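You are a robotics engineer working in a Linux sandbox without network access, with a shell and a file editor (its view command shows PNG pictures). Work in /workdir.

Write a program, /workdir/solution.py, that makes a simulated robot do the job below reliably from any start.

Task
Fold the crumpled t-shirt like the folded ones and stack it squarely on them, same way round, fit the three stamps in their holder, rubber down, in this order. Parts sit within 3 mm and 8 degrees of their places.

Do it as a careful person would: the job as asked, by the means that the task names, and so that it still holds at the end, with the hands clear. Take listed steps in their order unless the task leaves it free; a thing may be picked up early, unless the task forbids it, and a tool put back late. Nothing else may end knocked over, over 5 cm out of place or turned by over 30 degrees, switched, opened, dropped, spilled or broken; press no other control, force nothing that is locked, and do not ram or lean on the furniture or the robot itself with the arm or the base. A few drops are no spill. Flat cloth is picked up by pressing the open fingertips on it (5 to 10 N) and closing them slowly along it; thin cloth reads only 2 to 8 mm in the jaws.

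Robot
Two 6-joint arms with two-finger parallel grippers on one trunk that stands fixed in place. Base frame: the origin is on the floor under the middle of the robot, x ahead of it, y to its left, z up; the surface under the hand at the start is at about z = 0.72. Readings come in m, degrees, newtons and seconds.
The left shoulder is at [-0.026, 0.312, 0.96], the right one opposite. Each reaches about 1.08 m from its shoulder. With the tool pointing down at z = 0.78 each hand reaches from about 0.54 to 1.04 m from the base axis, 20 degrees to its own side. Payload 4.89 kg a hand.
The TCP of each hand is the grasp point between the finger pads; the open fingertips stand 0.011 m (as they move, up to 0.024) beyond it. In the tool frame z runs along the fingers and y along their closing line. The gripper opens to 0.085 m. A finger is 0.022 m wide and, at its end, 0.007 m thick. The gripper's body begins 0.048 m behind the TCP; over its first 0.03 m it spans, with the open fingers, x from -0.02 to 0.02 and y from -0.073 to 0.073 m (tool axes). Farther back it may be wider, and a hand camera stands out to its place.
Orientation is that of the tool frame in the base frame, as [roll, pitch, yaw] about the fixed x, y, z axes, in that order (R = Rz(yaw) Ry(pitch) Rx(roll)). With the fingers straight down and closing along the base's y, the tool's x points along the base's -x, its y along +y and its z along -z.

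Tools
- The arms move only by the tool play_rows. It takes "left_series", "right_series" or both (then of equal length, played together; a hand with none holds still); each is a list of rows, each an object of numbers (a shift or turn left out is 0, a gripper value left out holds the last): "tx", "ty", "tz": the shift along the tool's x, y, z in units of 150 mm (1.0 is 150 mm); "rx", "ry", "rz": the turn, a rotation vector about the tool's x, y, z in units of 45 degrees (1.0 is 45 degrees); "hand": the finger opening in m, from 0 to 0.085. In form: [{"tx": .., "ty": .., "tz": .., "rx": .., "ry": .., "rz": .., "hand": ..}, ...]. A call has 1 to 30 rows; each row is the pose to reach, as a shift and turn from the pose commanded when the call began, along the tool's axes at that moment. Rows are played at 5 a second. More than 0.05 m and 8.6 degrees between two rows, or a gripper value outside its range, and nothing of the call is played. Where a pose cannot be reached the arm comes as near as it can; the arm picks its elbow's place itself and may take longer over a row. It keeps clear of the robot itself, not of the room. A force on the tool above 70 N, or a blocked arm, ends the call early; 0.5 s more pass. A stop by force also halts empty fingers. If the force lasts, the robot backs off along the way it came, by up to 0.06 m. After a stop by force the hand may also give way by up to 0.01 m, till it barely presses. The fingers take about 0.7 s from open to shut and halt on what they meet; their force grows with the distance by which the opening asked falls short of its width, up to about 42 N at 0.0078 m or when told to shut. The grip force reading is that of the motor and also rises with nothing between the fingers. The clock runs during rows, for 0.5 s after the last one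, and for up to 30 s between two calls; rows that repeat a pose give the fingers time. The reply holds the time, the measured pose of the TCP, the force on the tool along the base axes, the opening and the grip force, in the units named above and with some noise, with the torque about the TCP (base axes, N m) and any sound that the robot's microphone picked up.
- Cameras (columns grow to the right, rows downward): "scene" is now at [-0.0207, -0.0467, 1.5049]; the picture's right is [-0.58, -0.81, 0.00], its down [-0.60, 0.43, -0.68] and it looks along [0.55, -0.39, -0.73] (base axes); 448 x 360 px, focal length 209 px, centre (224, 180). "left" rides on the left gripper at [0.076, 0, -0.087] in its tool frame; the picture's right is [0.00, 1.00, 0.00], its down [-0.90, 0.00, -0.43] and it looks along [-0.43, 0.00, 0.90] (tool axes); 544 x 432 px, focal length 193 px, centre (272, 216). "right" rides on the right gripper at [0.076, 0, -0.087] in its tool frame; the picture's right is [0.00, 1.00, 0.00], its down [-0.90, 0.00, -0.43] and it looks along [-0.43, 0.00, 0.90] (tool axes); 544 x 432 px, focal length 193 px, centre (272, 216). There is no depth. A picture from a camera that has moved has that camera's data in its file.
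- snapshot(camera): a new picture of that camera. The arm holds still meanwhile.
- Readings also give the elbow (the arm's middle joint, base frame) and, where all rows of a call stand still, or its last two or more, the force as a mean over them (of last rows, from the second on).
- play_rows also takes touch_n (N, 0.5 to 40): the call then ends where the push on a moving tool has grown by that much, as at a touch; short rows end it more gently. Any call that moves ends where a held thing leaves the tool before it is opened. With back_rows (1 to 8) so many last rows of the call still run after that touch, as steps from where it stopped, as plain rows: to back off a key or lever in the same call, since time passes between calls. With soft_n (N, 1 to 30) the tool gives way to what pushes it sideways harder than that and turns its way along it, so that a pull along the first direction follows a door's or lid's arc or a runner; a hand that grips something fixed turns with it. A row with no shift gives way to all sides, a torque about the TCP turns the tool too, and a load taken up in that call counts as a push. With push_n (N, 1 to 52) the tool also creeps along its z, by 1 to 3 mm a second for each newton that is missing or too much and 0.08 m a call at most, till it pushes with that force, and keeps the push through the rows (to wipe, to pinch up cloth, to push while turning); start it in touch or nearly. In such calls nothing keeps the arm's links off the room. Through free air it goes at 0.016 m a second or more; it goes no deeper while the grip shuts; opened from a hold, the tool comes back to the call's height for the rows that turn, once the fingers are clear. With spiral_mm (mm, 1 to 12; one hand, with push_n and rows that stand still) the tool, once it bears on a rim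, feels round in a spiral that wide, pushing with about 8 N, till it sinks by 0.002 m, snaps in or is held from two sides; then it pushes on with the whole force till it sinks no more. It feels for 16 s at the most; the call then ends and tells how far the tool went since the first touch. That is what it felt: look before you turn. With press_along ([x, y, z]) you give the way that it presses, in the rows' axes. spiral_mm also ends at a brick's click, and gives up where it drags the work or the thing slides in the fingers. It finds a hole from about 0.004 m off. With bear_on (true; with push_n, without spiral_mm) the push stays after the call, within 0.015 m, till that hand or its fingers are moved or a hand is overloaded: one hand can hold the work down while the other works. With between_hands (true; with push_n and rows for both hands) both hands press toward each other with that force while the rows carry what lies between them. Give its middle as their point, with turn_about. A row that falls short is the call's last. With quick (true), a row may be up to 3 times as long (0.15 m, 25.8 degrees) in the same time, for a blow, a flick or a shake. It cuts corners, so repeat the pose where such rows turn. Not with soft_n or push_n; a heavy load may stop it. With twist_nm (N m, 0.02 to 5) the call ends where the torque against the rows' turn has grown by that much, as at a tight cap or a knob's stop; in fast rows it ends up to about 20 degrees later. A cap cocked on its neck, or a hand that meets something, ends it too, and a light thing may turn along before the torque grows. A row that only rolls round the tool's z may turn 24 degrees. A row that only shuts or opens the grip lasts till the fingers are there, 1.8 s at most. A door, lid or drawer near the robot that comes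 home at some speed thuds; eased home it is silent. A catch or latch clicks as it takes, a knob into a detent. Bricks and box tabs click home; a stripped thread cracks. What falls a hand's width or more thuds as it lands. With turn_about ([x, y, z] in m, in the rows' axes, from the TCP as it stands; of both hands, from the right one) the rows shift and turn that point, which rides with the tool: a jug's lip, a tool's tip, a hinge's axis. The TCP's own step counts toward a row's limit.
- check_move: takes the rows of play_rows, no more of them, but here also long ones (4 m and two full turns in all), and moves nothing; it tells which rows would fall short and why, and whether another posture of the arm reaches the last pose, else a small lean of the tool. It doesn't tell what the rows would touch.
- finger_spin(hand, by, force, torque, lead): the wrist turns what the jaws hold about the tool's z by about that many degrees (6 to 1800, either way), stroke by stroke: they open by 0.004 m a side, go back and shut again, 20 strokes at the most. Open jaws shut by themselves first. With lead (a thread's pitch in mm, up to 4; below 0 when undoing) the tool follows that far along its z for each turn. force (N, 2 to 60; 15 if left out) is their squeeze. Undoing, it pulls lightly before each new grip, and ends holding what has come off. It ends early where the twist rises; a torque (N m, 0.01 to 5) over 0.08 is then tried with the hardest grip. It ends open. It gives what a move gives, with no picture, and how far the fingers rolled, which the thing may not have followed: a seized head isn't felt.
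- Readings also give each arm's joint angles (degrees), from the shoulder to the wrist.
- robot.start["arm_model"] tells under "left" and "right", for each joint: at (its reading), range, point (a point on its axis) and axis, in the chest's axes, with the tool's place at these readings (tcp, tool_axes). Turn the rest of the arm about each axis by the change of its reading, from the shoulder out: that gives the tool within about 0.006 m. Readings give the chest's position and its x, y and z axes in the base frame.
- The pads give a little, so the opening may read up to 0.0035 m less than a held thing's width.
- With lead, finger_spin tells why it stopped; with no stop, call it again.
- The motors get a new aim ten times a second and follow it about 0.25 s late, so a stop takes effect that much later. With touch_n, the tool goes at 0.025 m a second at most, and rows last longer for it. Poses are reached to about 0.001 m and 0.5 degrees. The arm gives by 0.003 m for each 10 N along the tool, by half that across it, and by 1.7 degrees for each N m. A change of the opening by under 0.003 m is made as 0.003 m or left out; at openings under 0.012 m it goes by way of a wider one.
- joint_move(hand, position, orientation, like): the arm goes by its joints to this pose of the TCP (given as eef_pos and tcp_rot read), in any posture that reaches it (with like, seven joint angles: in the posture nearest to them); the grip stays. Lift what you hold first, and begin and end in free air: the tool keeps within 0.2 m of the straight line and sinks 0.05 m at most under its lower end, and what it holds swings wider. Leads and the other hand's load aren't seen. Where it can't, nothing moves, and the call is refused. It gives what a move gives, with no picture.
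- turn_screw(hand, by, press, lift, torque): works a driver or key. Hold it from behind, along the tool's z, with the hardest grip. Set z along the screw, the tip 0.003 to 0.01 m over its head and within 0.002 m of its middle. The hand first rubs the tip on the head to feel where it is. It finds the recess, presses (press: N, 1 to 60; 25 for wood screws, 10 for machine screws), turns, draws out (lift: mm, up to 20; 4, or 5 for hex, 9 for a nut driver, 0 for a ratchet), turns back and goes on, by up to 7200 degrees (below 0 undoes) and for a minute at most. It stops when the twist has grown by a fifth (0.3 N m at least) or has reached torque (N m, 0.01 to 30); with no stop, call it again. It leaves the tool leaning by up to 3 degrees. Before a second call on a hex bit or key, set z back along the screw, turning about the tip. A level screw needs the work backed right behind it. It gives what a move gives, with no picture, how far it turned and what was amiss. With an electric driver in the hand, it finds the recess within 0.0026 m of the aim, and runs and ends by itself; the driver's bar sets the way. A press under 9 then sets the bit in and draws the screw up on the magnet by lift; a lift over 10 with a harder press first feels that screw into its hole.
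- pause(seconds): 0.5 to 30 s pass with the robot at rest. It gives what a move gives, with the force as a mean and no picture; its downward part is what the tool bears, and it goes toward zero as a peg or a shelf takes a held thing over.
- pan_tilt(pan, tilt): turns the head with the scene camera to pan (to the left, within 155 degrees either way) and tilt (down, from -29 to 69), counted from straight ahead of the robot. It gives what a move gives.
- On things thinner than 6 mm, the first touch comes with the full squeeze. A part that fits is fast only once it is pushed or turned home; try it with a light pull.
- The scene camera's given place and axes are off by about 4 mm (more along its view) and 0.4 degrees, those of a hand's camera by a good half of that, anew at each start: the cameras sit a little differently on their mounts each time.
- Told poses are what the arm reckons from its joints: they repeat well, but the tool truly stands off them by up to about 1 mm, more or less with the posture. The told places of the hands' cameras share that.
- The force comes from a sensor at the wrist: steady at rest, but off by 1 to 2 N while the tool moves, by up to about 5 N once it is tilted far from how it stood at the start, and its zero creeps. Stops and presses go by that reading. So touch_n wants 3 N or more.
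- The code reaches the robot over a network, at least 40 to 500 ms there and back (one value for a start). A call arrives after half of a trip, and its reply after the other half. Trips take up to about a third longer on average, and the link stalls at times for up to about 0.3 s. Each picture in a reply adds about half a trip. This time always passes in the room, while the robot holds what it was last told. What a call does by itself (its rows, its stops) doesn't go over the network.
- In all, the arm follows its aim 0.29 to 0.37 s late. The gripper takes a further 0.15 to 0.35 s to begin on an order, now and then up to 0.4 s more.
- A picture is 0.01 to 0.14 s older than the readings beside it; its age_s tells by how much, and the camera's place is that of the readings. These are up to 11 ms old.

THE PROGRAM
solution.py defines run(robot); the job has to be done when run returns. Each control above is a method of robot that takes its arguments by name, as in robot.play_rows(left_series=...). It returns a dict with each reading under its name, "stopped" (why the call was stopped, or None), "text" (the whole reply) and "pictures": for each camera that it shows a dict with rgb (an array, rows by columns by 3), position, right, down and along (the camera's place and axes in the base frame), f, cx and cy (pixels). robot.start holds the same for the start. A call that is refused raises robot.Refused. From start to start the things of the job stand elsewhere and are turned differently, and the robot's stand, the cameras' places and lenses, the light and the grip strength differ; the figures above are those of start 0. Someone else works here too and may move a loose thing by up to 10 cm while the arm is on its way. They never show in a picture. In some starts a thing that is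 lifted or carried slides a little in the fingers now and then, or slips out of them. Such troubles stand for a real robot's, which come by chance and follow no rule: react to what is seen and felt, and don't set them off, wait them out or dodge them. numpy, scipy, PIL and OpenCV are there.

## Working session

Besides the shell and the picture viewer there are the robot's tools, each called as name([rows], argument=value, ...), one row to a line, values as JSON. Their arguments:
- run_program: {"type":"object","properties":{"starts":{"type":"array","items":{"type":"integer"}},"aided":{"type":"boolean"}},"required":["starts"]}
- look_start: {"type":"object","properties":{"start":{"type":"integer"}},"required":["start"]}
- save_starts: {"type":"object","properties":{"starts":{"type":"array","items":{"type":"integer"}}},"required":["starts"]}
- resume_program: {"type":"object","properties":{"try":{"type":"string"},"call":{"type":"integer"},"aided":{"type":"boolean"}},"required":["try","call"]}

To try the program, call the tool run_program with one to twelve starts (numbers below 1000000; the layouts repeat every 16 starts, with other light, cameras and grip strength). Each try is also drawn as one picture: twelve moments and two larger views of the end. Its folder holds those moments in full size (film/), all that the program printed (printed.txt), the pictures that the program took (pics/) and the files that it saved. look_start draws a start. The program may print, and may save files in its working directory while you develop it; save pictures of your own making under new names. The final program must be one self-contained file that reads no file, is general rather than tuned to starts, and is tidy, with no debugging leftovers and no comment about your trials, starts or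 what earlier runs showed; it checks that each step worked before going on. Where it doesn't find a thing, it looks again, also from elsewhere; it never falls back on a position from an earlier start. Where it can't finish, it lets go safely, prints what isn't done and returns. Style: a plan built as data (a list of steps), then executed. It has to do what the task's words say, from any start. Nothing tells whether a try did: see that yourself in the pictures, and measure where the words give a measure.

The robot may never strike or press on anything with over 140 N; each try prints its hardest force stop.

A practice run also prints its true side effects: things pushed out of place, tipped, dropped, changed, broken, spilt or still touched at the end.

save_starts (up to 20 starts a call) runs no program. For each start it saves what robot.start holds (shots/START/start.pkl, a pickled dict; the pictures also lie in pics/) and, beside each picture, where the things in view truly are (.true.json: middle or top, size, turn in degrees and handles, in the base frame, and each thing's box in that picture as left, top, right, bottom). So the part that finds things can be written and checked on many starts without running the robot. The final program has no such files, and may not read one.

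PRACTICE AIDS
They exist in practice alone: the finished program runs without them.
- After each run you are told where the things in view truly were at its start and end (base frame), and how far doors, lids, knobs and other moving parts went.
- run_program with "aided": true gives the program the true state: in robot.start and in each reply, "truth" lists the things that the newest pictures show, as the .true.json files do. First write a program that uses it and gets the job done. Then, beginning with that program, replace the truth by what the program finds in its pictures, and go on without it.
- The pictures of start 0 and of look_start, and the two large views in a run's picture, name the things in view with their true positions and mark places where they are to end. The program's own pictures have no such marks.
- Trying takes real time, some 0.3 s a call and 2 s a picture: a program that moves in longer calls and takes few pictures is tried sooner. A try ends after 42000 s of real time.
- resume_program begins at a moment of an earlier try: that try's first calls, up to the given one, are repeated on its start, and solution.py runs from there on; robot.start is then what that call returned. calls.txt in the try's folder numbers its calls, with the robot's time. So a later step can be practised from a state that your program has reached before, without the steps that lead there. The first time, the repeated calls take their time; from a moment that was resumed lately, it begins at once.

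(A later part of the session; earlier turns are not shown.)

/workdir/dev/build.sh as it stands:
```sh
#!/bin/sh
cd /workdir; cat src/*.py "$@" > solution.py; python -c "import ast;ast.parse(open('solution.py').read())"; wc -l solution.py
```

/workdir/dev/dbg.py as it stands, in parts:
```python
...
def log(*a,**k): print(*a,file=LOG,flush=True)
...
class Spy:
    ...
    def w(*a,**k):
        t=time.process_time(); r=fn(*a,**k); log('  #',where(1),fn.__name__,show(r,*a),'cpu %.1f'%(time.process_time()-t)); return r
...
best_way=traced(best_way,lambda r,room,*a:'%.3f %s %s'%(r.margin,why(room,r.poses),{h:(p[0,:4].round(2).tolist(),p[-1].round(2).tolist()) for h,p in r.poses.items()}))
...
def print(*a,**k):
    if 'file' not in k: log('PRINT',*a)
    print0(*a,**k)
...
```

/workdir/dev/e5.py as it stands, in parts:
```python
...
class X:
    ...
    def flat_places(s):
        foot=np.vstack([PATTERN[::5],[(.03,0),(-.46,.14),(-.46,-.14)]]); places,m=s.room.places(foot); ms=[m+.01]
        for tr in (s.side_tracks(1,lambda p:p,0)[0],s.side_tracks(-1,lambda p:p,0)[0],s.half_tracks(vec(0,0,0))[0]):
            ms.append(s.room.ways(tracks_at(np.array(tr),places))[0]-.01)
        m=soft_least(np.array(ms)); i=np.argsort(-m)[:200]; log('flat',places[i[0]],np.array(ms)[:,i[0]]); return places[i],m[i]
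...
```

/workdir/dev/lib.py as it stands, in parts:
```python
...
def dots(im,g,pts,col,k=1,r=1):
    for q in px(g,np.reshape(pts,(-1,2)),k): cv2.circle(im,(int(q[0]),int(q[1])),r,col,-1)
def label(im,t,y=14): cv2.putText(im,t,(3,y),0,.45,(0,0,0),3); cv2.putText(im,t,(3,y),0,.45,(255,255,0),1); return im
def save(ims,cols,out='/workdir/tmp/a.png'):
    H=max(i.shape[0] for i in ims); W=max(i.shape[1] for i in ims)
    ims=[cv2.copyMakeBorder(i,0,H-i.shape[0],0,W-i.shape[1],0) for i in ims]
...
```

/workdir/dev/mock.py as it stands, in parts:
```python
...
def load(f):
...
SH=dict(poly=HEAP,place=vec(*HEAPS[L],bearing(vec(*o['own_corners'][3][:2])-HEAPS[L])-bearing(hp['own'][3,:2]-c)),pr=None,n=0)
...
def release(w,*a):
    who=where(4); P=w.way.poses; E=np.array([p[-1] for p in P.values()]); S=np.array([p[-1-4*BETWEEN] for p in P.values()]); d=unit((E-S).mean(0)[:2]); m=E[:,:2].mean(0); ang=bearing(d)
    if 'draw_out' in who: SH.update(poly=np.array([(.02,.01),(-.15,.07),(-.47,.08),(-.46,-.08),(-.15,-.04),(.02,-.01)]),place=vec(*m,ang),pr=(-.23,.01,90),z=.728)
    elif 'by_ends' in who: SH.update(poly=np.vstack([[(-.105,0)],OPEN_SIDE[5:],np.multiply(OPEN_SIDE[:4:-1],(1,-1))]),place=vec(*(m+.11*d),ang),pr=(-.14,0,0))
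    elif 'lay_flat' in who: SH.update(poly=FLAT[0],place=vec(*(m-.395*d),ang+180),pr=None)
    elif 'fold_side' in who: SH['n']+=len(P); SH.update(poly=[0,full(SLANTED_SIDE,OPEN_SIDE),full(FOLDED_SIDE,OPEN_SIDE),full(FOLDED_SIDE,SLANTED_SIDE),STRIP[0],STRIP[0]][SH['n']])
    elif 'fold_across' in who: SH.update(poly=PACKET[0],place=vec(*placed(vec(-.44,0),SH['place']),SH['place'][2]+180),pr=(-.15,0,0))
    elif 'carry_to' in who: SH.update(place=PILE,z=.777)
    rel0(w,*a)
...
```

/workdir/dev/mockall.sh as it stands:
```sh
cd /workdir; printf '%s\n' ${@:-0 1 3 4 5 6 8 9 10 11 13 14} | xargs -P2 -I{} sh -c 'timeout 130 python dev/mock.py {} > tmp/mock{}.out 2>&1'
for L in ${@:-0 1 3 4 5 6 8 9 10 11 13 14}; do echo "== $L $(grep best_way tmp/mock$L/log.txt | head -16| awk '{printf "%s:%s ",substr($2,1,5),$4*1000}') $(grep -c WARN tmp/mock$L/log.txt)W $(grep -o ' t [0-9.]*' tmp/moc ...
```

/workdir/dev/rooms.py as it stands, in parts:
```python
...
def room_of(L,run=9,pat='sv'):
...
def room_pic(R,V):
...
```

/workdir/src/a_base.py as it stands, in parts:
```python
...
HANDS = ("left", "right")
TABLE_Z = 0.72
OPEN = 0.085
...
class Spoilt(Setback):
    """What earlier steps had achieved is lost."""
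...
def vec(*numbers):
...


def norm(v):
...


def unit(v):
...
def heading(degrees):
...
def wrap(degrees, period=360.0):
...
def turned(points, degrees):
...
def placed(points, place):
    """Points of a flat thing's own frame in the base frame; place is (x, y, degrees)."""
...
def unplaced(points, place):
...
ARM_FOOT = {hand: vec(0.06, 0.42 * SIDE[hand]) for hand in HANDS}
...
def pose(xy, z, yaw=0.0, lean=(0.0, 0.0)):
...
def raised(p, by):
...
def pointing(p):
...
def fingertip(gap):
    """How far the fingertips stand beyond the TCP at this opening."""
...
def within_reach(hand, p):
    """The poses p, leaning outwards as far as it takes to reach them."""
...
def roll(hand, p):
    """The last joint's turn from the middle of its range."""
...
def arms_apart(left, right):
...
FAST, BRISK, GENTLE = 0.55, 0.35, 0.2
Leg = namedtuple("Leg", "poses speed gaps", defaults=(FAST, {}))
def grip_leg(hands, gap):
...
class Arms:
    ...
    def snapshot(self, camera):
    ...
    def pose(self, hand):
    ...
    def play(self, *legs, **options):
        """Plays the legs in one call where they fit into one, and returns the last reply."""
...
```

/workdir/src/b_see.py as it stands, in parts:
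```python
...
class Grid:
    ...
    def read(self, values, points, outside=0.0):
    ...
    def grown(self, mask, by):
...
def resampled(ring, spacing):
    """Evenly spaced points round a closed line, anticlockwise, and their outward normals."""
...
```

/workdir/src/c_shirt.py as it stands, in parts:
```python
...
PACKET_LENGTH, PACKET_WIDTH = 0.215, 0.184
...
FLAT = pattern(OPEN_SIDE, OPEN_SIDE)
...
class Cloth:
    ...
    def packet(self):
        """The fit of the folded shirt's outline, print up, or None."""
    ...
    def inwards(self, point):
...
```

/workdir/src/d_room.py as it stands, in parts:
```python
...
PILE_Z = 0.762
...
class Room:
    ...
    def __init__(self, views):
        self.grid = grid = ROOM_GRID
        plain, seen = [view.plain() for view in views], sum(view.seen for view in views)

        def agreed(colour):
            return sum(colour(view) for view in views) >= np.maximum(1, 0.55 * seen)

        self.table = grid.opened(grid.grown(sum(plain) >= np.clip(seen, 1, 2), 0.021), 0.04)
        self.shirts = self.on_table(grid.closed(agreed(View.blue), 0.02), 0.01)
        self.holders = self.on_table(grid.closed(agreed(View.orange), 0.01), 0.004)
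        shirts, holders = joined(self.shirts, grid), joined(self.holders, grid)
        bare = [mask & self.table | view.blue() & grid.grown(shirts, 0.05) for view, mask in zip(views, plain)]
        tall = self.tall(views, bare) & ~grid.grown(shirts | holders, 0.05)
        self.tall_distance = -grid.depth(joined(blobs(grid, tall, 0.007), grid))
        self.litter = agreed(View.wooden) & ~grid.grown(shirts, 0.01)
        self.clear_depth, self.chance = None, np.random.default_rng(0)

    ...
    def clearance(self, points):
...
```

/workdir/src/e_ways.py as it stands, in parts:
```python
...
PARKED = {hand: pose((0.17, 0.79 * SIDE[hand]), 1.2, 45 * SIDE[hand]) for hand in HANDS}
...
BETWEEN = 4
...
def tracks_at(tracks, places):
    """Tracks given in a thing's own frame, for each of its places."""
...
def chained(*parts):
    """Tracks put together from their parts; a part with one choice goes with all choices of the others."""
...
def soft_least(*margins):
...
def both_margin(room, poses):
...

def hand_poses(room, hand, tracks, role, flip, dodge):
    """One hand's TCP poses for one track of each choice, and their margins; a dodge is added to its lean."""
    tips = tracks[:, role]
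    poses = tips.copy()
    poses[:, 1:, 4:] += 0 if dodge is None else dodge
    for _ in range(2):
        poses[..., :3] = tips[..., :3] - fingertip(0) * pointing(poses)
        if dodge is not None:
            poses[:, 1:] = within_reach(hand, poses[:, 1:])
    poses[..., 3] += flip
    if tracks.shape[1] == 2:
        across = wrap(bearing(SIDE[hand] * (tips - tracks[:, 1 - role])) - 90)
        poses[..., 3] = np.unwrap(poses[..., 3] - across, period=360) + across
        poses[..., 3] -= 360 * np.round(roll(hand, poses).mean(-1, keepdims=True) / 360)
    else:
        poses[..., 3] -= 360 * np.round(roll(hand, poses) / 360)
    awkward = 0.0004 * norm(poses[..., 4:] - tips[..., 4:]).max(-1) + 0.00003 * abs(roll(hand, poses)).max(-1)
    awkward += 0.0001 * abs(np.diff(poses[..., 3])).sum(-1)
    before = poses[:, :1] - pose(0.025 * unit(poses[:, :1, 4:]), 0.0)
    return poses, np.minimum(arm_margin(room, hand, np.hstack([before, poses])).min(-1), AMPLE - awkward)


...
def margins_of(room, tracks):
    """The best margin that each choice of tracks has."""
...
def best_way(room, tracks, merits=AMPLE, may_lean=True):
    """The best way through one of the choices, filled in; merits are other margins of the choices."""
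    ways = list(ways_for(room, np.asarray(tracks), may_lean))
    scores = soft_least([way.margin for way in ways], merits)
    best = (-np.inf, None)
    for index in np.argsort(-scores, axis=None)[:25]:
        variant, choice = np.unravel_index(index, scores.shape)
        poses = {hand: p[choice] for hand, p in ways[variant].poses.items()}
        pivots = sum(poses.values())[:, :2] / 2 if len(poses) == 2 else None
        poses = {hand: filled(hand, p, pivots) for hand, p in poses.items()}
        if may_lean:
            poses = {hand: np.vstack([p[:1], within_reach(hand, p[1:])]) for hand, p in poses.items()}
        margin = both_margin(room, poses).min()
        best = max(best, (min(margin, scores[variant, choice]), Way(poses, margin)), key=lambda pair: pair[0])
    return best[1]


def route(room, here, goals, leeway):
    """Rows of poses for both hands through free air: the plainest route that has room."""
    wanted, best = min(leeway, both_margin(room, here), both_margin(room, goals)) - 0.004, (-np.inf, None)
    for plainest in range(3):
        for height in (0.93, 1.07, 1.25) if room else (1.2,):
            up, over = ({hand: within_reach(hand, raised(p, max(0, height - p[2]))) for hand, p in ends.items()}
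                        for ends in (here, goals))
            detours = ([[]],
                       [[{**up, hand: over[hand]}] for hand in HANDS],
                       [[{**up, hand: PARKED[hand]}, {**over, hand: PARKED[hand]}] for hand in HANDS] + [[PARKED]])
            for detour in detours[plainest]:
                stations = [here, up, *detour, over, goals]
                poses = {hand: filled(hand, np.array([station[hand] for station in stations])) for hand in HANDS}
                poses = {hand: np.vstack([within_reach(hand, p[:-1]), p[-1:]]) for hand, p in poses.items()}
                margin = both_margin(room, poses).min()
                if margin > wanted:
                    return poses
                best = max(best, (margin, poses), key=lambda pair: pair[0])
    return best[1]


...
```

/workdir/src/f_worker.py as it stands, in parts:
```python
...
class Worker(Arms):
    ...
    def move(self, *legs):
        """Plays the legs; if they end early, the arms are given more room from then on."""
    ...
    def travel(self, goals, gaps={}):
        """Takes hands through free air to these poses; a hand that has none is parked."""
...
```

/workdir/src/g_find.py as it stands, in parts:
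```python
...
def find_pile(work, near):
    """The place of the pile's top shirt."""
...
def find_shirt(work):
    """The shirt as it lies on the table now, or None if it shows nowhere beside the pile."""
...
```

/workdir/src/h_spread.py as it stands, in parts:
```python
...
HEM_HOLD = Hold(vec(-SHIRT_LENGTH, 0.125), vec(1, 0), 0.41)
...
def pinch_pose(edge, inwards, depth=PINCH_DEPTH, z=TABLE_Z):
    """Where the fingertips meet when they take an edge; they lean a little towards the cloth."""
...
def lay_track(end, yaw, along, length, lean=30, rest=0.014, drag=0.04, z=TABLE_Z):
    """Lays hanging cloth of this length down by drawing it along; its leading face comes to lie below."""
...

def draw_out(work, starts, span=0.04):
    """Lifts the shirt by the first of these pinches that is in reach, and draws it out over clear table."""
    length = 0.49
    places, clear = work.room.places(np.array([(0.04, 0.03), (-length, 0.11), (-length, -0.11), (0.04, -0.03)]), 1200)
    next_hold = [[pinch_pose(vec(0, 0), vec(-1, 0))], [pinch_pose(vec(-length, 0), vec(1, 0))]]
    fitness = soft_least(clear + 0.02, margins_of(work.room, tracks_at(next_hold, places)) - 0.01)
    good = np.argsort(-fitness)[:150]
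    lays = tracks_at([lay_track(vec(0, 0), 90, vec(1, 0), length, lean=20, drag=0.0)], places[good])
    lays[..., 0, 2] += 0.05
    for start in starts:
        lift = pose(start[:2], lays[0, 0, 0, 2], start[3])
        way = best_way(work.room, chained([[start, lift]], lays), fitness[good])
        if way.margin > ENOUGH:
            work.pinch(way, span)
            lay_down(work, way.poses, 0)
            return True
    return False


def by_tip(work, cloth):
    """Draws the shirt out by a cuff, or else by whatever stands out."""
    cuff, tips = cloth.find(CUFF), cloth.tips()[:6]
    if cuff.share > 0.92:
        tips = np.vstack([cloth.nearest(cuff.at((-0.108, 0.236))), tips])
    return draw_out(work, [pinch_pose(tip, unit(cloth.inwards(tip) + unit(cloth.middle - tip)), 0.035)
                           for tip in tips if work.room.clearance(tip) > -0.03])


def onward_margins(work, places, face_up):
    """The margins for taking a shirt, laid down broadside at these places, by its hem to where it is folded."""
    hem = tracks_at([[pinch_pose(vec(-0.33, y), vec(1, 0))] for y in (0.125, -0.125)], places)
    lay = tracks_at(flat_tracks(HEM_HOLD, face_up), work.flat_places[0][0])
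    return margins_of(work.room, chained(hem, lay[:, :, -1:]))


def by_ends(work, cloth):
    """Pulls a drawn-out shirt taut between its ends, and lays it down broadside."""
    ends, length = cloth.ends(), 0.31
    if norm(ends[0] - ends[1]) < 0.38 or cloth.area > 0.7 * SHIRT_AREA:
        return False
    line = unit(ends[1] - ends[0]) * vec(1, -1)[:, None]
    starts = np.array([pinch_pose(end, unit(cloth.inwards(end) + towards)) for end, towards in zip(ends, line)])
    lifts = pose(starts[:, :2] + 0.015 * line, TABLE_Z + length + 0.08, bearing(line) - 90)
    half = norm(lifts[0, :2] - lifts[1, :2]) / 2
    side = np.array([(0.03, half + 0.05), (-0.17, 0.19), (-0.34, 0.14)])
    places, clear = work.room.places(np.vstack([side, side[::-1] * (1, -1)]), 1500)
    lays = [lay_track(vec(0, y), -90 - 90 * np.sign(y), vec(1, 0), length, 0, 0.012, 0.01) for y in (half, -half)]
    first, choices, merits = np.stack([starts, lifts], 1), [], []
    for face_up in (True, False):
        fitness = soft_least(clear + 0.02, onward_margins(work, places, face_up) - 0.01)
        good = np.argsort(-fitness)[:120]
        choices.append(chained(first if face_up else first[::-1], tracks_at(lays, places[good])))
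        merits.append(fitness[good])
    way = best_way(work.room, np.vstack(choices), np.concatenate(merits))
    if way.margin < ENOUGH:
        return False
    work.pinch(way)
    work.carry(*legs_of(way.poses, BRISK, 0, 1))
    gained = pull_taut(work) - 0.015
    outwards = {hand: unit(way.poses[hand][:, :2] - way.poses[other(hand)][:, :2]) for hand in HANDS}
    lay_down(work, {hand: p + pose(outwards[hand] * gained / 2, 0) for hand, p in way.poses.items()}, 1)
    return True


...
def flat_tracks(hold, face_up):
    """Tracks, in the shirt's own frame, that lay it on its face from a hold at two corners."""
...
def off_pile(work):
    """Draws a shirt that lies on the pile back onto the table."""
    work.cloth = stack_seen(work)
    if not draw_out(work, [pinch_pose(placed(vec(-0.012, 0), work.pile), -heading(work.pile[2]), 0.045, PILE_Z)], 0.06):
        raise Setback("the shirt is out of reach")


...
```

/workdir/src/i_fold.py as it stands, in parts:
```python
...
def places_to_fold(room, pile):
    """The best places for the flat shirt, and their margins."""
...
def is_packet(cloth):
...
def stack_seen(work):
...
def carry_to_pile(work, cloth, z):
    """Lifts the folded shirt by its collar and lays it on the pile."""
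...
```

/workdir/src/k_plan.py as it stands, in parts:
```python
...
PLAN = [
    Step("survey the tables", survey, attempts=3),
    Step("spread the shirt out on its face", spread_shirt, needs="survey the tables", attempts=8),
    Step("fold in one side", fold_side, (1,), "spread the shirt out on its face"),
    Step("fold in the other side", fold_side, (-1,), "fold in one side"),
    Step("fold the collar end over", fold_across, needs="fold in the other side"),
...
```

```bash
cd /workdir && for L in 10 13 14 9; do echo == $L; grep -E 'best_way|places_to|find ' tmp/mock$L/log.txt | head -12 | cut -c1-260; done; cat dev/rooms.py
```

```text
== 10
  # places_to_fold folding_margins 0.013 cpu 7.8
  # survey places_to_fold [   0.291    0.135 -170.   ] [-0.005 -0.015] cpu 13.7
  # by_edge find ['HEM'] 0.51 [  0.01    0.052 155.861] area 0.21 print False cpu 0.4
  # by_edge find ['SHOULDERS'] 0.71 [   0.284   -0.074 -148.394] area 0.21 print False cpu 0.3
  # by_tip find ['CUFF'] 1.00 [ 0.428 -0.153 -6.339] area 0.21 print False cpu 0.1
  # draw_out best_way 0.043 rfar@6.0:43,rself@4.2:65 {'right': ([0.34, 0.06, 0.75, -9.17], [0.51, 0.38, 0.76, -20.0, 7.86, 7.36])} cpu 0.4
  # by_edge find ['HEM'] 0.78 [  0.727  -0.045 -21.007] area 0.39 print True cpu 0.4
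  # by_edge find ['SHOULDERS'] 0.80 [  0.397   0.29  144.179] area 0.39 print True cpu 0.3
  # by_ends best_way 0.025 rtall@3.8:25,rfar@6.0:26 {'left': ([0.5, 0.37, 0.75, -16.61], [0.28, 0.29, 0.76, 100.0, -16.0, 0.0]), 'right': ([0.3, -0.01, 0.75, -44.94], [0.66, 0.36, 0.75, 100.0, 25.21, 11.84])} cpu 1.0
  # by_edge find ['HEM'] 1.00 [  0.453   0.43  100.13 ] area 0.79 print True cpu 0.4
  # lay_flat best_way -0.093 apart@5.5:-93,rself@3.5:23 {'right': ([0.4, 0.02, 0.75, 10.13], [0.6, 0.36, 0.76, -70.0, -2.59, 26.74]), 'left': ([0.65, 0.06, 0.75, 10.13], [0.68, 0.14, 0.76, -70.0, 3.81, -10.26])} cpu 0.3
  # by_edge find ['SHOULDERS'] 0.61 [  0.437  -0.014 -93.803] area 0.79 print True cpu 0.3
== 13
  # places_to_fold folding_margins 0.006 cpu 7.6
  # survey places_to_fold [   0.316    0.163 -160.   ] [-0.011 -0.021] cpu 9.8
  # by_edge find ['HEM'] 0.50 [  0.12    0.229 143.897] area 0.21 print False cpu 0.4
  # by_edge find ['SHOULDERS'] 0.72 [   0.288   -0.056 -157.635] area 0.21 print False cpu 0.3
  # by_tip find ['CUFF'] 1.00 [  0.427  -0.152 -13.072] area 0.21 print False cpu 0.1
  # draw_out best_way 0.052 rfar@1.0:52,rself@0.0:76 {'right': ([0.36, 0.07, 0.75, -20.04], [0.46, 0.24, 0.76, -10.0, -3.47, -19.7])} cpu 0.4
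  # by_edge find ['HEM'] 0.78 [  0.747  -0.142 -11.534] area 0.40 print True cpu 0.4
  # by_edge find ['SHOULDERS'] 0.77 [  0.348   0.094 162.728] area 0.40 print True cpu 0.3
  # by_ends best_way 0.029 rself@6.0:29,ltall@3.5:34 {'right': ([0.32, -0.18, 0.75, 143.75], [0.28, 0.26, 0.76, 110.0, -16.0, 0.0]), 'left': ([0.45, 0.23, 0.75, -6.44], [0.65, 0.4, 0.76, -70.0, 0.0, 0.0])} cpu 1.0
  # by_edge find ['HEM'] 1.00 [  0.431   0.438 109.541] area 0.79 print True cpu 0.4
  # lay_flat best_way -0.069 apart@4.8:-69,ltall@4.5:4 {'right': ([0.45, 0.02, 0.75, 19.54], [0.5, 0.29, 0.76, -50.0, -12.44, -2.29]), 'left': ([0.68, 0.11, 0.75, 19.54], [0.67, 0.11, 0.75, -50.0, -22.98, -19.28])} cpu 0.2
  # by_edge find ['SHOULDERS'] 0.60 [ 0.633  0.412 97.154] area 0.79 print True cpu 0.3
== 14
  # places_to_fold folding_margins 0.016 cpu 8.4
  # survey places_to_fold [   0.3      0.003 -160.   ] [ 0.   -0.01] cpu 11.9
  # by_edge find ['HEM'] 0.51 [  0.068  -0.043 163.952] area 0.21 print False cpu 0.4
  # by_edge find ['SHOULDERS'] 0.71 [   0.36    -0.132 -138.255] area 0.21 print False cpu 0.3
  # by_tip find ['CUFF'] 1.00 [ 0.516 -0.183  4.383] area 0.21 print False cpu 0.1
  # draw_out best_way 0.060 rself@6.0:60,rfar@1.0:71 {'right': ([0.39, 0.01, 0.75, -1.81], [0.4, 0.15, 0.76, 0.0, -0.0, -20.0])} cpu 0.5
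  # by_edge find ['HEM'] 0.78 [   0.043   -0.211 -173.328] area 0.39 print True cpu 0.4
  # by_edge find ['SHOULDERS'] 0.78 [  0.322   0.    169.357] area 0.39 print True cpu 0.3
  # by_ends best_way -0.015 rroll@1.0:-15,rnear@0.0:1 {'left': ([0.4, 0.14, 0.75, 2.45], [0.72, 0.03, 0.76, -60.0, 0.0, 0.0]), 'right': ([0.34, -0.29, 0.75, 153.96], [0.37, -0.18, 0.76, 120.0, 0.0, 0.0])} cpu 0.9
  # by_tip find ['CUFF'] 0.81 [  0.31   -0.063 159.784] area 0.39 print True cpu 0.1
  # draw_out best_way 0.045 rfar@1.0:45,rself@6.0:45 {'right': ([0.41, 0.14, 0.75, -12.58], [0.39, 0.21, 0.76, 0.0, -0.0, -20.0])} cpu 0.4
  # by_edge find ['HEM'] 0.78 [   0.027   -0.143 -173.829] area 0.40 print True cpu 0.4
== 9
  # places_to_fold folding_margins 0.006 cpu 7.2
  # survey places_to_fold [   0.3     0.05 -150.  ] [-0.012 -0.02 ] cpu 9.4
  # by_edge find ['HEM'] 0.50 [  0.069   0.112 160.027] area 0.21 print False cpu 0.4
  # by_edge find ['SHOULDERS'] 0.73 [   0.309   -0.115 -141.232] area 0.21 print False cpu 0.3
  # by_tip find ['CUFF'] 1.00 [ 0.467 -0.174  2.125] area 0.21 print False cpu 0.1
  # draw_out best_way 0.063 rfar@6.0:63,rself@4.8:79 {'right': ([0.35, 0.02, 0.75, -2.97], [0.46, 0.24, 0.76, -10.0, -3.47, -19.7])} cpu 0.4
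  # by_edge find ['HEM'] 0.78 [  0.747  -0.142 -11.534] area 0.40 print True cpu 0.4
  # by_edge find ['SHOULDERS'] 0.77 [  0.348   0.094 162.728] area 0.40 print True cpu 0.3
  # by_ends best_way 0.016 rtall@5.2:16,rfar@5.0:35 {'left': ([0.45, 0.23, 0.75, -6.44], [0.33, 0.42, 0.75, 70.0, -32.0, 0.0]), 'right': ([0.32, -0.18, 0.75, -36.25], [0.69, 0.28, 0.76, 70.0, 10.08, 11.11])} cpu 0.9
  # by_edge find ['HEM'] 1.00 [ 0.545  0.451 70.246] area 0.79 print True cpu 0.4
  # lay_flat best_way -0.005 rtall@0.0:-5,ltall@6.0:33 {'left': ([0.29, 0.12, 0.75, -19.75], [0.59, 0.36, 0.75, -60.0, -25.98, -15.0]), 'right': ([0.53, 0.04, 0.75, -19.75], [0.7, 0.15, 0.76, -60.0, 7.79, -17.26])} cpu 0.2
  # lies_ready find ['BODY'] 1.00 [   0.303    0.057 -150.164] area 1.00 print False cpu 1.0
exec(open('/workdir/dev/lib.py').read())
HEAPS={0:(.462,-.886),1:(.362,-.058),2:(.385,-.039),3:(.429,-.774),4:(.363,-.822),5:(.376,-.895),6:(.852,-.318),7:(.39,-.868),8:(.392,-.117),9:(.364,-.062),10:(.344,-.027),11:(.424,-.176),12:(.462,-.009),13:(.355,-.019),14:(.41,-.075),15:(.326,-.047)}
def room_of(L,run=9,pat='sv'):
    V=[View(load(f),ROOM_GRID,TABLE_Z,None if 'scene' in f else .085) for f in shot(run,L,pat)]
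    R=Room(V); T={}
    for f in glob.glob(f'/workdir/runs/{run:03d}_start{L}/true*.json'): T.update(json.load(open(f)))
    t=T.get('folded blue t-shirt') if L%16!=6 else dict(centre=[.35,.2],yaw=-45); PC=vec(*t['centre'][:2],t['yaw']+90); PILE=vec(*placed(vec(.107,0),PC),PC[2])
    pile=min(R.shirts,key=lambda p:norm(R.middle(p)-PC[:2])); heap=next(p for p in R.shirts if p is not pile); R.settle(pile,heap)
    return R,V,PILE
def room_pic(R,V):
    w=sum(v.seen for v in V); im=sum(v.rgb*v.seen[...,None] for v in V)/np.maximum(w,1)[...,None]
    im[R.tall_distance<0]=im[R.tall_distance<0]*.5+(120,0,0); im[(R.clear_depth>0)&(R.clear_depth<.012)]=(0,255,0)
    return up(im,2)
```

```bash
cd /workdir && cat > tmp/t.py <<'E'
exec(open('/workdir/dev/rooms.py').read())
class W: pass
ims=[]
for L in map(int,sys.argv[1:]):
    R,V,PILE=room_of(L); w=W(); w.room=R; w.flat_places=places_to_fold(R,PILE); im=room_pic(R,V)
    half=.2; side = np.array([(0.03, half + 0.05), (-0.17, 0.19), (-0.34, 0.14)]); sh=np.vstack([side, side[::-1] * (1, -1)])
    places, clear = R.places(sh, 1500); print(L,len(places),np.histogram(places[:,2],np.arange(-185,180,30))[0])
    dots(im,R.grid,placed(FLAT[0],w.flat_places[0][0]),(0,0,255),2)
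    for fu,col in ((True,(255,255,0)),(False,(255,0,255))):
        m=onward_margins(w,places,fu); f=soft_least(clear+.02,m-.01); i=np.argsort(-f)[:4]; print(fu,places[i].round(2).tolist(),m[i],clear[i])
        dots(im,R.grid,placed(resampled(sh,.01)[0],places[i[0]]),col,2)
    ims.append(label(im,str(L)))
save(ims,2)
E
python tmp/t.py 10 13 9 14 && echo ok
```

```text
10 1500 [223  22  88 223 203  32  77 154 164 127  13 174]
True [[0.62, 0.23, 30.0], [0.6, 0.26, 40.0], [0.6, 0.27, 40.0], [0.6, 0.29, 40.0]] [0.0103 0.0103 0.0103 0.0103] [0.0353 0.0328 0.0317 0.0253]
False [[0.47, 0.31, 100.0], [0.47, 0.32, 100.0], [0.55, 0.33, 90.0], [0.46, 0.32, 100.0]] [0.0103 0.0103 0.0102 0.0103] [0.0328 0.0333 0.035  0.0297]
13 700 [109  18  13 138  99  42  31  16  88 113  16  17]
True [[0.52, 0.33, 70.0], [0.52, 0.32, 70.0], [0.46, 0.32, 80.0], [0.52, 0.37, 100.0]] [0.005  0.005  0.0048 0.0043] [0.0212 0.0145 0.021  0.0148]
False [[0.51, 0.35, 110.0], [0.49, 0.35, 110.0], [0.48, 0.35, 110.0], [0.53, 0.37, 110.0]] [-0.0004 -0.0004 -0.0004 -0.0004] [0.0254 0.0219 0.0199 0.0199]
9 606 [109   4   0  88 124  32   6  48 101  58   2  34]
True [[0.56, 0.31, 60.0], [0.58, 0.27, 50.0], [0.6, 0.06, -40.0], [0.6, 0.27, 50.0]] [0.0111 0.0111 0.0111 0.0111] [0.0215 0.0136 0.0099 0.0096]
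False [[0.49, 0.27, 70.0], [0.51, 0.35, 70.0], [0.51, 0.33, 70.0], [0.49, 0.25, 70.0]] [0.0108 0.0108 0.0102 0.0106] [0.0147 0.0104 0.014  0.0068]
14 780 [137   6   7 126 107  47  25  57 135  90  14  29]
True [[0.55, 0.21, 60.0], [0.51, 0.22, 70.0], [0.51, 0.24, 70.0], [0.57, -0.04, -50.0]] [0.0114 0.0114 0.0114 0.0114] [0.0317 0.0322 0.0311 0.027 ]
False [[0.51, 0.22, 70.0], [0.51, 0.24, 70.0], [0.52, -0.09, -70.0], [0.53, -0.08, -80.0]] [0.0113 0.0112 0.0113 0.0114] [0.0322 0.0311 0.0238 0.0219]
ok
```

View /workdir/tmp/a.png

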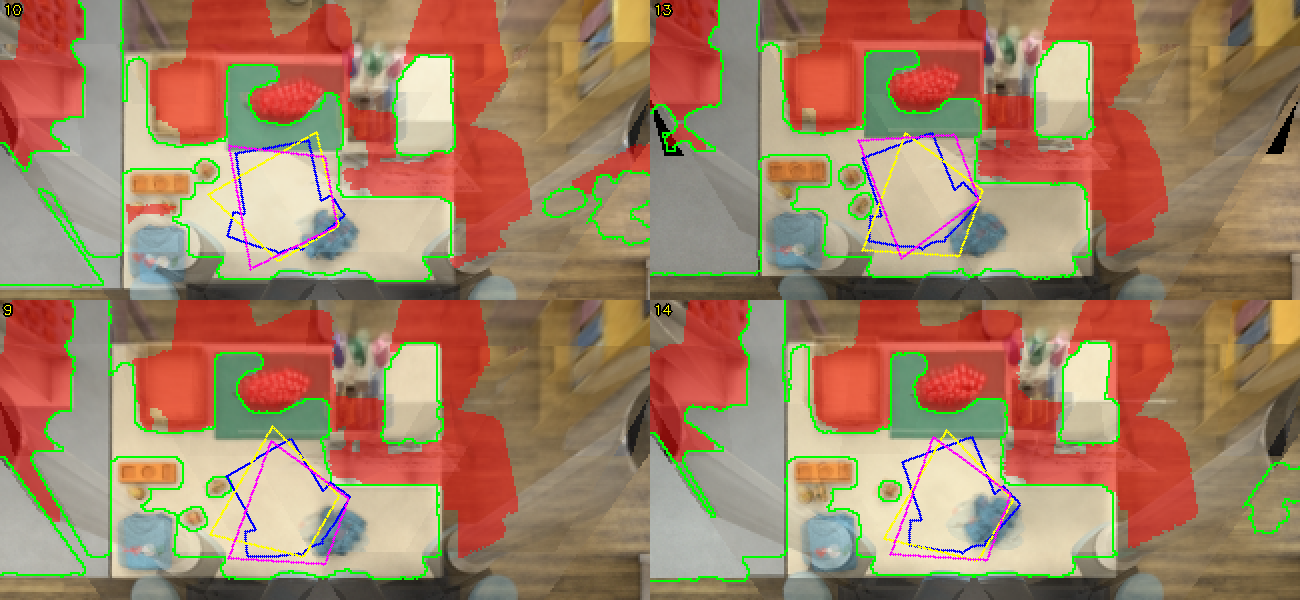

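```bash
cd /workdir && cat > tmp/ed.py <<'E'
def sub(f,a,b):
    f='/workdir/'+f; s=open(f).read(); assert s.count(a)==1,(f,a,s.count(a)); open(f,'w').write(s.replace(a,b))
E
python - <<'E'
exec(open('/workdir/tmp/ed.py').read())
sub('src/d_room.py','~grid.grown(shirts | holders, 0.05)','~grid.grown(shirts | holders, 0.075)')
sub('src/h_spread.py','''    lay = tracks_at(flat_tracks(HEM_HOLD, face_up), work.flat_places[0][0])
    return margins_of(work.room, chained(hem, lay[:, :, -1:]))
''','''    flat_place = work.flat_places[0][0]
    lay = tracks_at(flat_tracks(HEM_HOLD, face_up), flat_place)
    turn = abs(wrap(places[:, 2] + 180 * face_up - flat_place[2]))
    return soft_least(margins_of(work.room, chained(hem, lay[:, :, -1:])) + 0.01, 0.0006 * (90 - turn))
''')
sub('src/h_spread.py','onward_margins(work, places, face_up) - 0.01)','onward_margins(work, places, face_up))')
sub('src/h_spread.py','''def draw_out(work, starts, span=0.04):
    """Lifts the shirt by the first of these pinches that is in reach, and draws it out over clear table."""''','''def draw_out(work, cloth, starts, span=0.04):
    """Lifts the shirt by the first of these pinches that is in reach, and draws it out, the print's heart to the left."""''')
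sub('src/h_spread.py','''    good = np.argsort(-fitness)[:150]
    lays = tracks_at([lay_track(vec(0, 0), 90, vec(1, 0), length, lean=20, drag=0.0)], places[good])
    lays[..., 0, 2] += 0.05
    for start in starts:
        lift = pose(start[:2], lays[0, 0, 0, 2], start[3])
        way = best_way(work.room, chained([[start, lift]], lays), fitness[good])
''','''    lay = lay_track(vec(0, 0), 90, vec(1, 0), length, lean=20, drag=0.0)
    lay[0, 2] += 0.05
    for start in starts:
        by_leaf = cloth.print and (start[:2] - cloth.print.middle) @ turned(cloth.print.collarwards, -90) > 0.1
        merits = soft_least(fitness, (-0.07 if by_leaf else 0.07) * heading(places[:, 2])[:, 1])
        good = np.argsort(-merits)[:150]
        first = [[start, pose(start[:2], lay[0, 2], start[3])]]
        way = best_way(work.room, chained(first, tracks_at([lay], places[good])), merits[good])
''')
sub('src/h_spread.py','''    return draw_out(work, [pinch_pose(tip, unit(cloth.inwards(tip) + unit(cloth.middle - tip)), 0.035)
                           for tip in tips if work.room.clearance(tip) > -0.03])''','''    return draw_out(work, cloth, [pinch_pose(tip, unit(cloth.inwards(tip) + unit(cloth.middle - tip)), 0.035)
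                                  for tip in tips if work.room.clearance(tip) > -0.03])''')
sub('src/h_spread.py','''    if not draw_out(work, [pinch_pose(placed(vec(-0.012, 0), work.pile), -heading(work.pile[2]), 0.045, PILE_Z)], 0.06):''','''    collar = pinch_pose(placed(vec(-0.012, 0), work.pile), -heading(work.pile[2]), 0.045, PILE_Z)
    if not draw_out(work, work.cloth, [collar], 0.06):''')
sub('dev/mock.py','''place=vec(*(m+.11*d),ang),pr=(-.14,0,0))''','''place=vec(*(m+.11*d),ang),pr=(-.14,0,0) if FU else None)''')
sub('dev/mock.py','''    if 'draw_out' in who: SH''','''    F0=np.array([p[0] for p in P.values()]); FU=(E[norm(F0[:,:2]-SH['place'][:2]).argmin(),:2]-m)@turned(d,90)>0
    if 'draw_out' in who: SH''')
sub('dev/mock.py','pr=(-.23,.01,90)','pr=(-.23,.01,-90)')
E
sh dev/build.sh dev/dbg.py; time sh dev/mockall.sh 1 10 14 13 9 6 0 4
```

```text
1704 solution.py
== 1 draw_:49 by_en:32 lay_f:32 fold_:-90 fold_:29 fold_:-22 fold_:59 fold_:12 fold_:23 carry:28 way_t:116 way_t:119 way_t:104  0W  t 272.0
== 10 draw_:74 by_en:7 lay_f:15 fold_:28 fold_:30 fold_:13 carry:54 way_t:55 way_t:123 way_t:78  2W  t 259.6
== 14 draw_:60 by_en:6 lay_f:8 fold_:31 fold_:31 fold_:38 carry:80 way_t:120 way_t:90 way_t:74  0W  t 261.0
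== 13 draw_:52 by_en:27 lay_f:-8 fold_:14 fold_:5 fold_:17 carry:63 way_t:99 way_t:86 way_t:73  0W  t 260.6
== 9 draw_:63 by_en:8 lay_f:14 fold_:14 fold_:5 fold_:-5 fold_:23 carry:63 way_t:90 way_t:90 way_t:81  0W  t 261.8
== 6 draw_:30 by_en:19 lay_f:37 fold_:79 fold_:34 fold_:-3 fold_:8 carry:40 way_t:61 way_t:103 way_t:75  0W  t 254.8
== 0 draw_:21 by_en:43 lay_f:41 fold_:48 fold_:13 fold_:29 carry:59 way_t:105 way_t:118 way_t:109  1W  t 270.6
== 4 draw_:22 by_en:33 lay_f:32 fold_:42 fold_:-19 fold_:48 fold_:-7 fold_:82 fold_:33 carry:66 way_t:135 way_t:111 way_t:62  1W  t 278.4
real	1m59.539s
user	3m47.972s
sys	0m2.181s
```

```bash
cd /workdir && f=$(ls runs/012_start1/true*.json | tail -1); python -c "
import json,sys
T=json.load(open('$f'))
for k,v in T.items():
    if 'shirt' in k: print(k,v)
"; ls runs/012_start1/ | grep -v '^s[0-9]\|^true' ; ls runs/012_start1/s*stack* | head; tail -5 runs/012_start1/printed.txt
```

```text
blue t-shirt {'name': 'blue t-shirt', 'centre': [0.316, 0.597, 0.788], 'corners': [[0.262, 0.685, 0.778], [0.254, 0.521, 0.781], [0.39, 0.522, 0.774], [0.435, 0.65, 0.772]], 'top_z': 0.84, 'own_corners': [[0.37, 0.637, 0.788], [0.372, 0.546, 0.785], [0.309, 0.585, 0.806], [0.316, 0.592, 0.817]], 'lies_open': 0.21, 'neck': [0.415, 0.604, 0.783]}
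folded blue t-shirt {'name': 'folded blue t-shirt', 'centre': [0.333, 0.603, 0.751], 'size': [0.189, 0.229, 0.021], 'yaw': -89.0, 'tilt': 0, 'foot_top_z': [0.741, 0.762]}
calls.txt
film
film.png
log.txt
pics
printed.txt
solution.py
runs/012_start1/s093_left_stack_shirt-look.json
runs/012_start1/s093_left_stack_shirt-look.png
runs/012_start1/s102_left_stack_shirt-look.json
runs/012_start1/s102_left_stack_shirt-look.png
stack the shirt on the pile: a move ended early (stopped in row 18 (left hand): the arm was blocked (arm near the other arm); the commanded pose is now the measured one)
All steps are done.
```

```bash
cd /workdir && cat > dev/e9.py <<'E'

def oblique(work,c,z,ang):
    for a in ang:
        ch=[]
        for hand in HANDS:
            for d in (0,-20,20):
                yaw=a+d; p=pose(c-0.13*heading(yaw),z+0.075,yaw); p[3]-=360*np.round(roll(hand,p)/360); ch.append((min(both_margin(work.room,{hand:p}),.02)-1e-4*abs(d),hand,p))
        m,hand,p=max(ch,key=lambda c:c[0])
        if m>0: work.travel({hand:p},{hand:OPEN}); work.snapshot(hand)
def seen(work,tag,side=True):
    c=stack_seen(work); f=c.packet(); sh=SPY.true['blue t-shirt']
    o=unplaced(c.outline,work.pile); log('SEEN',tag,'x %.3f %.3f y %.3f %.3f'%(o[:,0].min(),o[:,0].max(),o[:,1].min(),o[:,1].max()),sh['top_z'],unplaced(np.array(sh['corners']+[sh['neck']])[:,:2],work.pile).round(3).tolist())
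    if side: oblique(work,placed(vec(-.107,0),work.pile),.79,work.pile[2]+vec(180,90))
    return c
def at_pile(work,pts,yaw):
    way=best_way(work.room,tracks_at([[pose(vec(x,y),z,yaw) for x,y,z in pts]],work.pile),may_lean=False); (hand,p),=way.poses.items(); return hand,p[::BETWEEN]
def stack_shirt(work):
    cloth=find_shirt(work)
    if not is_packet(cloth): raise Spoilt("the shirt has come unfolded")
    pl=cloth.packet().place; oblique(work,placed(vec(-.107,0),pl),.75,pl[2]+vec(180,90))
    work.pile = find_pile(work, placed(vec(-PACKET_LENGTH / 2, 0), work.pile)); log('PILE',work.pile)
    carry_to_pile(work, cloth, TABLE_Z)
    try:
        seen(work,'laid')
        hand,P=at_pile(work,[(x,0,PILE_Z+.015) for x in (-.17,-.11,-.05)],0)
        work.travel({hand:raised(P[0],.08)},{hand:0.03})
        for p in P:
            work.move(Leg({hand:raised(work.pose(hand),p[2]+.07-work.pose(hand)[2])},GENTLE),Leg({hand:raised(p,.07)},GENTLE),Leg({hand:raised(p,.025)},.1)); work.play(Leg({hand:p},.025),touch_n=5)
        work.move(Leg({hand:raised(p,.08)},GENTLE))
        seen(work,'patted')
        work.travel({hand:raised(P[0],.08)},{hand:0.0})
        for p in P:
            work.move(Leg({hand:raised(p,.07)},GENTLE,{hand:0.0}),grip_leg([hand],0.0),Leg({hand:raised(p,.025)},.1)); work.play(Leg({hand:p},.025),touch_n=3)
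            q=work.pose(hand); work.move(*[Leg({hand:raised(q,.002+fingertip(g)-fingertip(0))},.02,{hand:g}) for g in (.02,.04,.055,.07)],grip_leg([hand],.07),Leg({hand:raised(p,.07)},GENTLE))
        seen(work,'spread')
    except Setback as e: log('treat',e)
PLAN[5]=PLAN[5]._replace(action=stack_shirt)
E
sh dev/build.sh dev/dbg.py dev/e9.py; sh dev/mockall.sh 1 0; grep -E 'SEEN|treat|WARN|Trace' tmp/mock1/log.txt tmp/mock0/log.txt | head
```

```text
1741 solution.py
== 1 draw_:49 by_en:32 lay_f:32 fold_:-90 fold_:29 fold_:-22 fold_:59 fold_:12 fold_:23 carry:28 at_pi:1 way_t:116 way_t:119 way_t:104  0W  t 345.8
== 0 draw_:21 by_en:43 lay_f:41 fold_:48 fold_:13 fold_:29 carry:59 at_pi:89 way_t:105 way_t:118 way_t:109  1W  t 354.0
tmp/mock1/log.txt:SEEN laid x -0.216 -0.000 y -0.092 0.092 0.838 [[-0.013, -0.581], [-0.172, -0.579], [-0.167, -0.714], [-0.007, -0.74], [-0.048, -0.632]]
tmp/mock1/log.txt:SEEN patted x -0.216 -0.000 y -0.092 0.092 0.838 [[-0.013, -0.581], [-0.172, -0.579], [-0.167, -0.714], [-0.007, -0.74], [-0.048, -0.632]]
tmp/mock1/log.txt:SEEN spread x -0.216 -0.000 y -0.092 0.092 0.838 [[-0.013, -0.581], [-0.172, -0.579], [-0.167, -0.714], [-0.007, -0.74], [-0.048, -0.632]]
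tmp/mock0/log.txt:WARN apart 1 -0.018828465087545807
tmp/mock0/log.txt:SEEN laid x -0.216 -0.001 y -0.092 0.093 0.838 [[-0.089, -0.637], [-0.114, -0.775], [0.038, -0.829], [0.06, -0.671], [0.017, -0.715]]
tmp/mock0/log.txt:SEEN patted x -0.216 -0.001 y -0.092 0.093 0.838 [[-0.089, -0.637], [-0.114, -0.775], [0.038, -0.829], [0.06, -0.671], [0.017, -0.715]]
tmp/mock0/log.txt:SEEN spread x -0.216 -0.001 y -0.092 0.093 0.838 [[-0.089, -0.637], [-0.114, -0.775], [0.038, -0.829], [0.06, -0.671], [0.017, -0.715]]
```

```bash
cd /workdir && grep -n -B3 -A2 WARN tmp/mock0/log.txt | cut -c1-250; grep -n -B2 -A2 WARN tmp/mock4/log.txt tmp/mock10/log.txt | cut -c1-250
```

```text
31-23 carry right=24 real 0 t 28.4  r [0.436, 0.051, 1.324] F[0.0, 0.0, 0.0] g0.004/0.1
32-24 lay_down right=15 real 0 t 32.4  r [0.4264, 0.5234, 0.7471] F[0.0, 0.0, 0.0] g0.004/0.1
33-25 release right=5 real 0 t 34.4  r [0.4104, 0.494, 0.819] F[0.0, 0.0, 0.0] g0.03/0.1
34:WARN apart 1 -0.018828465087545807
35-26 look left=21 right=21 real 0 t 39.6  l [0.4312, 0.2972, 1.258] F[0.0, 0.0, 0.0] g0.085/0.0 r [0.17, -0.79, 1.2] F[0.0, 0.0, 0.0] g0.03/0.1
36-27 snap left find_shirt-look 0.2 0.838
tmp/mock4/log.txt-32-24 lay_down right=15 real 0 t 32.4  r [0.397, 0.5559, 0.7472] F[0.0, 0.0, 0.0] g0.004/0.2
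tmp/mock4/log.txt-33-25 release right=5 real 0 t 34.4  r [0.3861, 0.5243, 0.8192] F[0.0, 0.0, 0.0] g0.03/0.2
tmp/mock4/log.txt:34:WARN apart 1 -0.027578619335630508
tmp/mock4/log.txt-35-26 look left=20 right=20 real 0 t 39.4  l [0.516, 0.3568, 1.258] F[0.0, 0.0, 0.0] g0.085/0.0 r [0.17, -0.79, 1.2] F[0.0, 0.0, 0.0] g0.03/0.2
tmp/mock4/log.txt-36-27 snap left find_shirt-look 0.21 0.838
--
tmp/mock10/log.txt-77-54 fold_over left=9 right=9 real 0 t 94.6  l [0.6997, 0.1693, 0.7588] F[0.0, 0.0, 0.0] g0.004/0.0 r [0.4048, 0.1898, 0.7588] F[0.0, 0.0, 0.0] g0.004/0.1
tmp/mock10/log.txt-78-55 release left=5 right=5 real 0 t 96.6  l [0.6963, 0.189, 0.8434] F[0.0, 0.0, 0.0] g0.03/0.0 r [0.4014, 0.2095, 0.8434] F[0.0, 0.0, 0.0] g0.03/0.1
tmp/mock10/log.txt:79:WARN apart 3 -0.0104289748930882
tmp/mock10/log.txt:80:WARN apart 4 -0.006343816670710328
tmp/mock10/log.txt-81-56 look left=20 right=20 real 0 t 101.6  l [0.5002, 0.1775, 1.258] F[0.0, 0.0, 0.0] g0.085/0.0 r [0.17, -0.79, 1.2] F[0.0, 0.0, 0.0] g0.03/0.1
tmp/mock10/log.txt-82-57 snap left find_shirt-look 0.21 0.838
```

```bash
cd /workdir && python - <<'E'
exec(open('/workdir/tmp/ed.py').read())
sub('src/e_ways.py','''def hand_poses(room''','''def margin_along(room, poses):
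    """The least margin on the straight steps through these rows of poses."""
    return both_margin(room, {hand: np.linspace(p[:-1], p[1:], 5) for hand, p in poses.items()}).min()


def hand_poses(room''')
sub('src/e_ways.py','''        margin = both_margin(room, poses).min()
        best = max(best, (min(''','''        margin = margin_along(room, poses)
        best = max(best, (min(''')
sub('src/e_ways.py','''                margin = both_margin(room, poses).min()
''','''                margin = margin_along(room, poses)
''')
E
sh dev/build.sh dev/dbg.py; sh dev/mockall.sh 0 10 4 13; grep -h WARN tmp/mock{0,4,10,13}/log.txt;  sh dev/build.sh dev/dbg.py dev/e9.py
```

```text
1709 solution.py
== 0 draw_:20 by_en:43 lay_f:41 fold_:48 fold_:13 fold_:29 carry:59 way_t:105 way_t:118 way_t:109  1W  t 270.6
== 10 draw_:74 by_en:6 lay_f:15 fold_:28 fold_:30 fold_:12 carry:54 way_t:53 way_t:123 way_t:78  0W  t 259.0
== 4 draw_:22 by_en:33 lay_f:32 fold_:42 fold_:-19 fold_:48 fold_:-7 fold_:82 fold_:33 carry:66 way_t:135 way_t:111 way_t:62  1W  t 278.4
== 13 draw_:52 by_en:27 lay_f:-8 fold_:14 fold_:5 fold_:17 carry:63 way_t:98 way_t:86 way_t:73  0W  t 260.6
WARN apart 1 -0.018828465087545807
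WARN apart 1 -0.027578619335630508
1746 solution.py
```

```bash
cd /workdir && cat > tmp/t.py <<'E'
exec(open('/workdir/dev/rooms.py').read())
R,V,PILE=room_of(0)
import re
l=[x for x in open('tmp/mock0/log.txt') if 'draw_out best_way' in x][0]; print(l)
e=eval(l[l.index('{'):l.rindex('}')+1])['right'][1]; p=vec(*e); p[:3]-=.04*pointing(p); p[2]+=.05
here={'left':PARKED['left'],'right':p}; print(p,both_margin(R,here),arms_apart(here['left'],p))
for z in (.82,.85,.88,.93): q=within_reach('right',raised(p,z-p[2])); print(q,arms_apart(here['left'],q))
P=route(R,here,{'left':pose((.43,.30),1.258,-10),'right':PARKED['right']},.015); print(both_margin(R,P)); print(P['right'][:8])
E
python tmp/t.py
```

```text
  # draw_out best_way 0.020 apart@5.8:21,rfar@2.0:32 {'right': ([0.42, -0.81, 0.75, 15.2], [0.43, 0.52, 0.75, 0.0, 27.13, 49.92])} cpu 0.4

[ 0.414   0.4906  0.8219  0.     27.13   49.92  ] 0.021012996657005803 0.021012996657005803
[ 0.414   0.4906  0.82    0.     27.13   49.92  ] 0.02108690335257736
[ 0.414   0.4906  0.85    0.     27.13   49.92  ] 0.006166209474987054
[ 0.414   0.4906  0.88    0.     27.13   49.92  ] -0.007654023137654913
[ 0.414   0.4906  0.93    0.     27.13   49.92  ] -0.015522796327173365
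[ 0.021  -0.009  -0.0134  0.0126  0.0089  0.1385  0.127   0.0871  0.0924  0.0924  0.0924  0.0924  0.0924]
[[  0.414    0.4906   0.8219   0.      27.13    49.92  ]
 [  0.414    0.4906   0.8839   0.      27.13    49.92  ]
 [  0.414    0.4906   0.9459   0.      27.13    49.92  ]
 [  0.414    0.4906   1.008    0.      27.13    49.92  ]
 [  0.414    0.4906   1.07     0.      27.13    49.92  ]
 [  0.7538   0.0341   1.1025 -11.25    20.3475  37.44  ]
 [  0.7409  -0.4479   1.135  -22.5     13.565   24.96  ]
 [  0.4812  -0.7478   1.1675 -33.75     6.7825  12.48  ]]
```

```bash
cd /workdir && python - <<'E'
exec(open('/workdir/tmp/ed.py').read())
sub('src/e_ways.py','''        for height in (0.93, 1.07, 1.25) if room else (1.2,):
            up, over = ({hand: within_reach(hand, raised(p, max(0, height - p[2]))) for hand, p in ends.items()}
                        for ends in (here, goals))
''','''        for height, slant in ((0.93, 0), (1.07, 0), (0.93, 1), (1.25, 0)) if room else ((1.2, 0),):
            up, over = ({hand: above(hand, p, height, slant) for hand, p in ends.items()} for ends in (here, goals))
''')
sub('src/e_ways.py','''def route(room''','''def above(hand, p, height, slant):
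    """The pose p taken up to this height, on a slant towards the arm's foot."""
    rise = max(0, height - p[2])
    return within_reach(hand, p + pose(slant * rise * unit(ARM_FOOT[hand] - p[:2]), rise))


def route(room''')
E
sh dev/build.sh dev/dbg.py; sh dev/mockall.sh 0 4; grep -h WARN tmp/mock{0,4}/log.txt;  sh dev/build.sh dev/dbg.py dev/e9.py
```

```text
1714 solution.py
== 0 draw_:20 by_en:43 lay_f:41 fold_:48 fold_:13 fold_:29 carry:59 way_t:105 way_t:118 way_t:109  1W  t 270.6
== 4 draw_:22 by_en:33 lay_f:32 fold_:42 fold_:-19 fold_:48 fold_:-7 fold_:82 fold_:33 carry:66 way_t:135 way_t:111 way_t:62  1W  t 278.2
WARN apart 1 -0.018828465087545807
WARN apart 1 -0.025948372431846528
1751 solution.py
```

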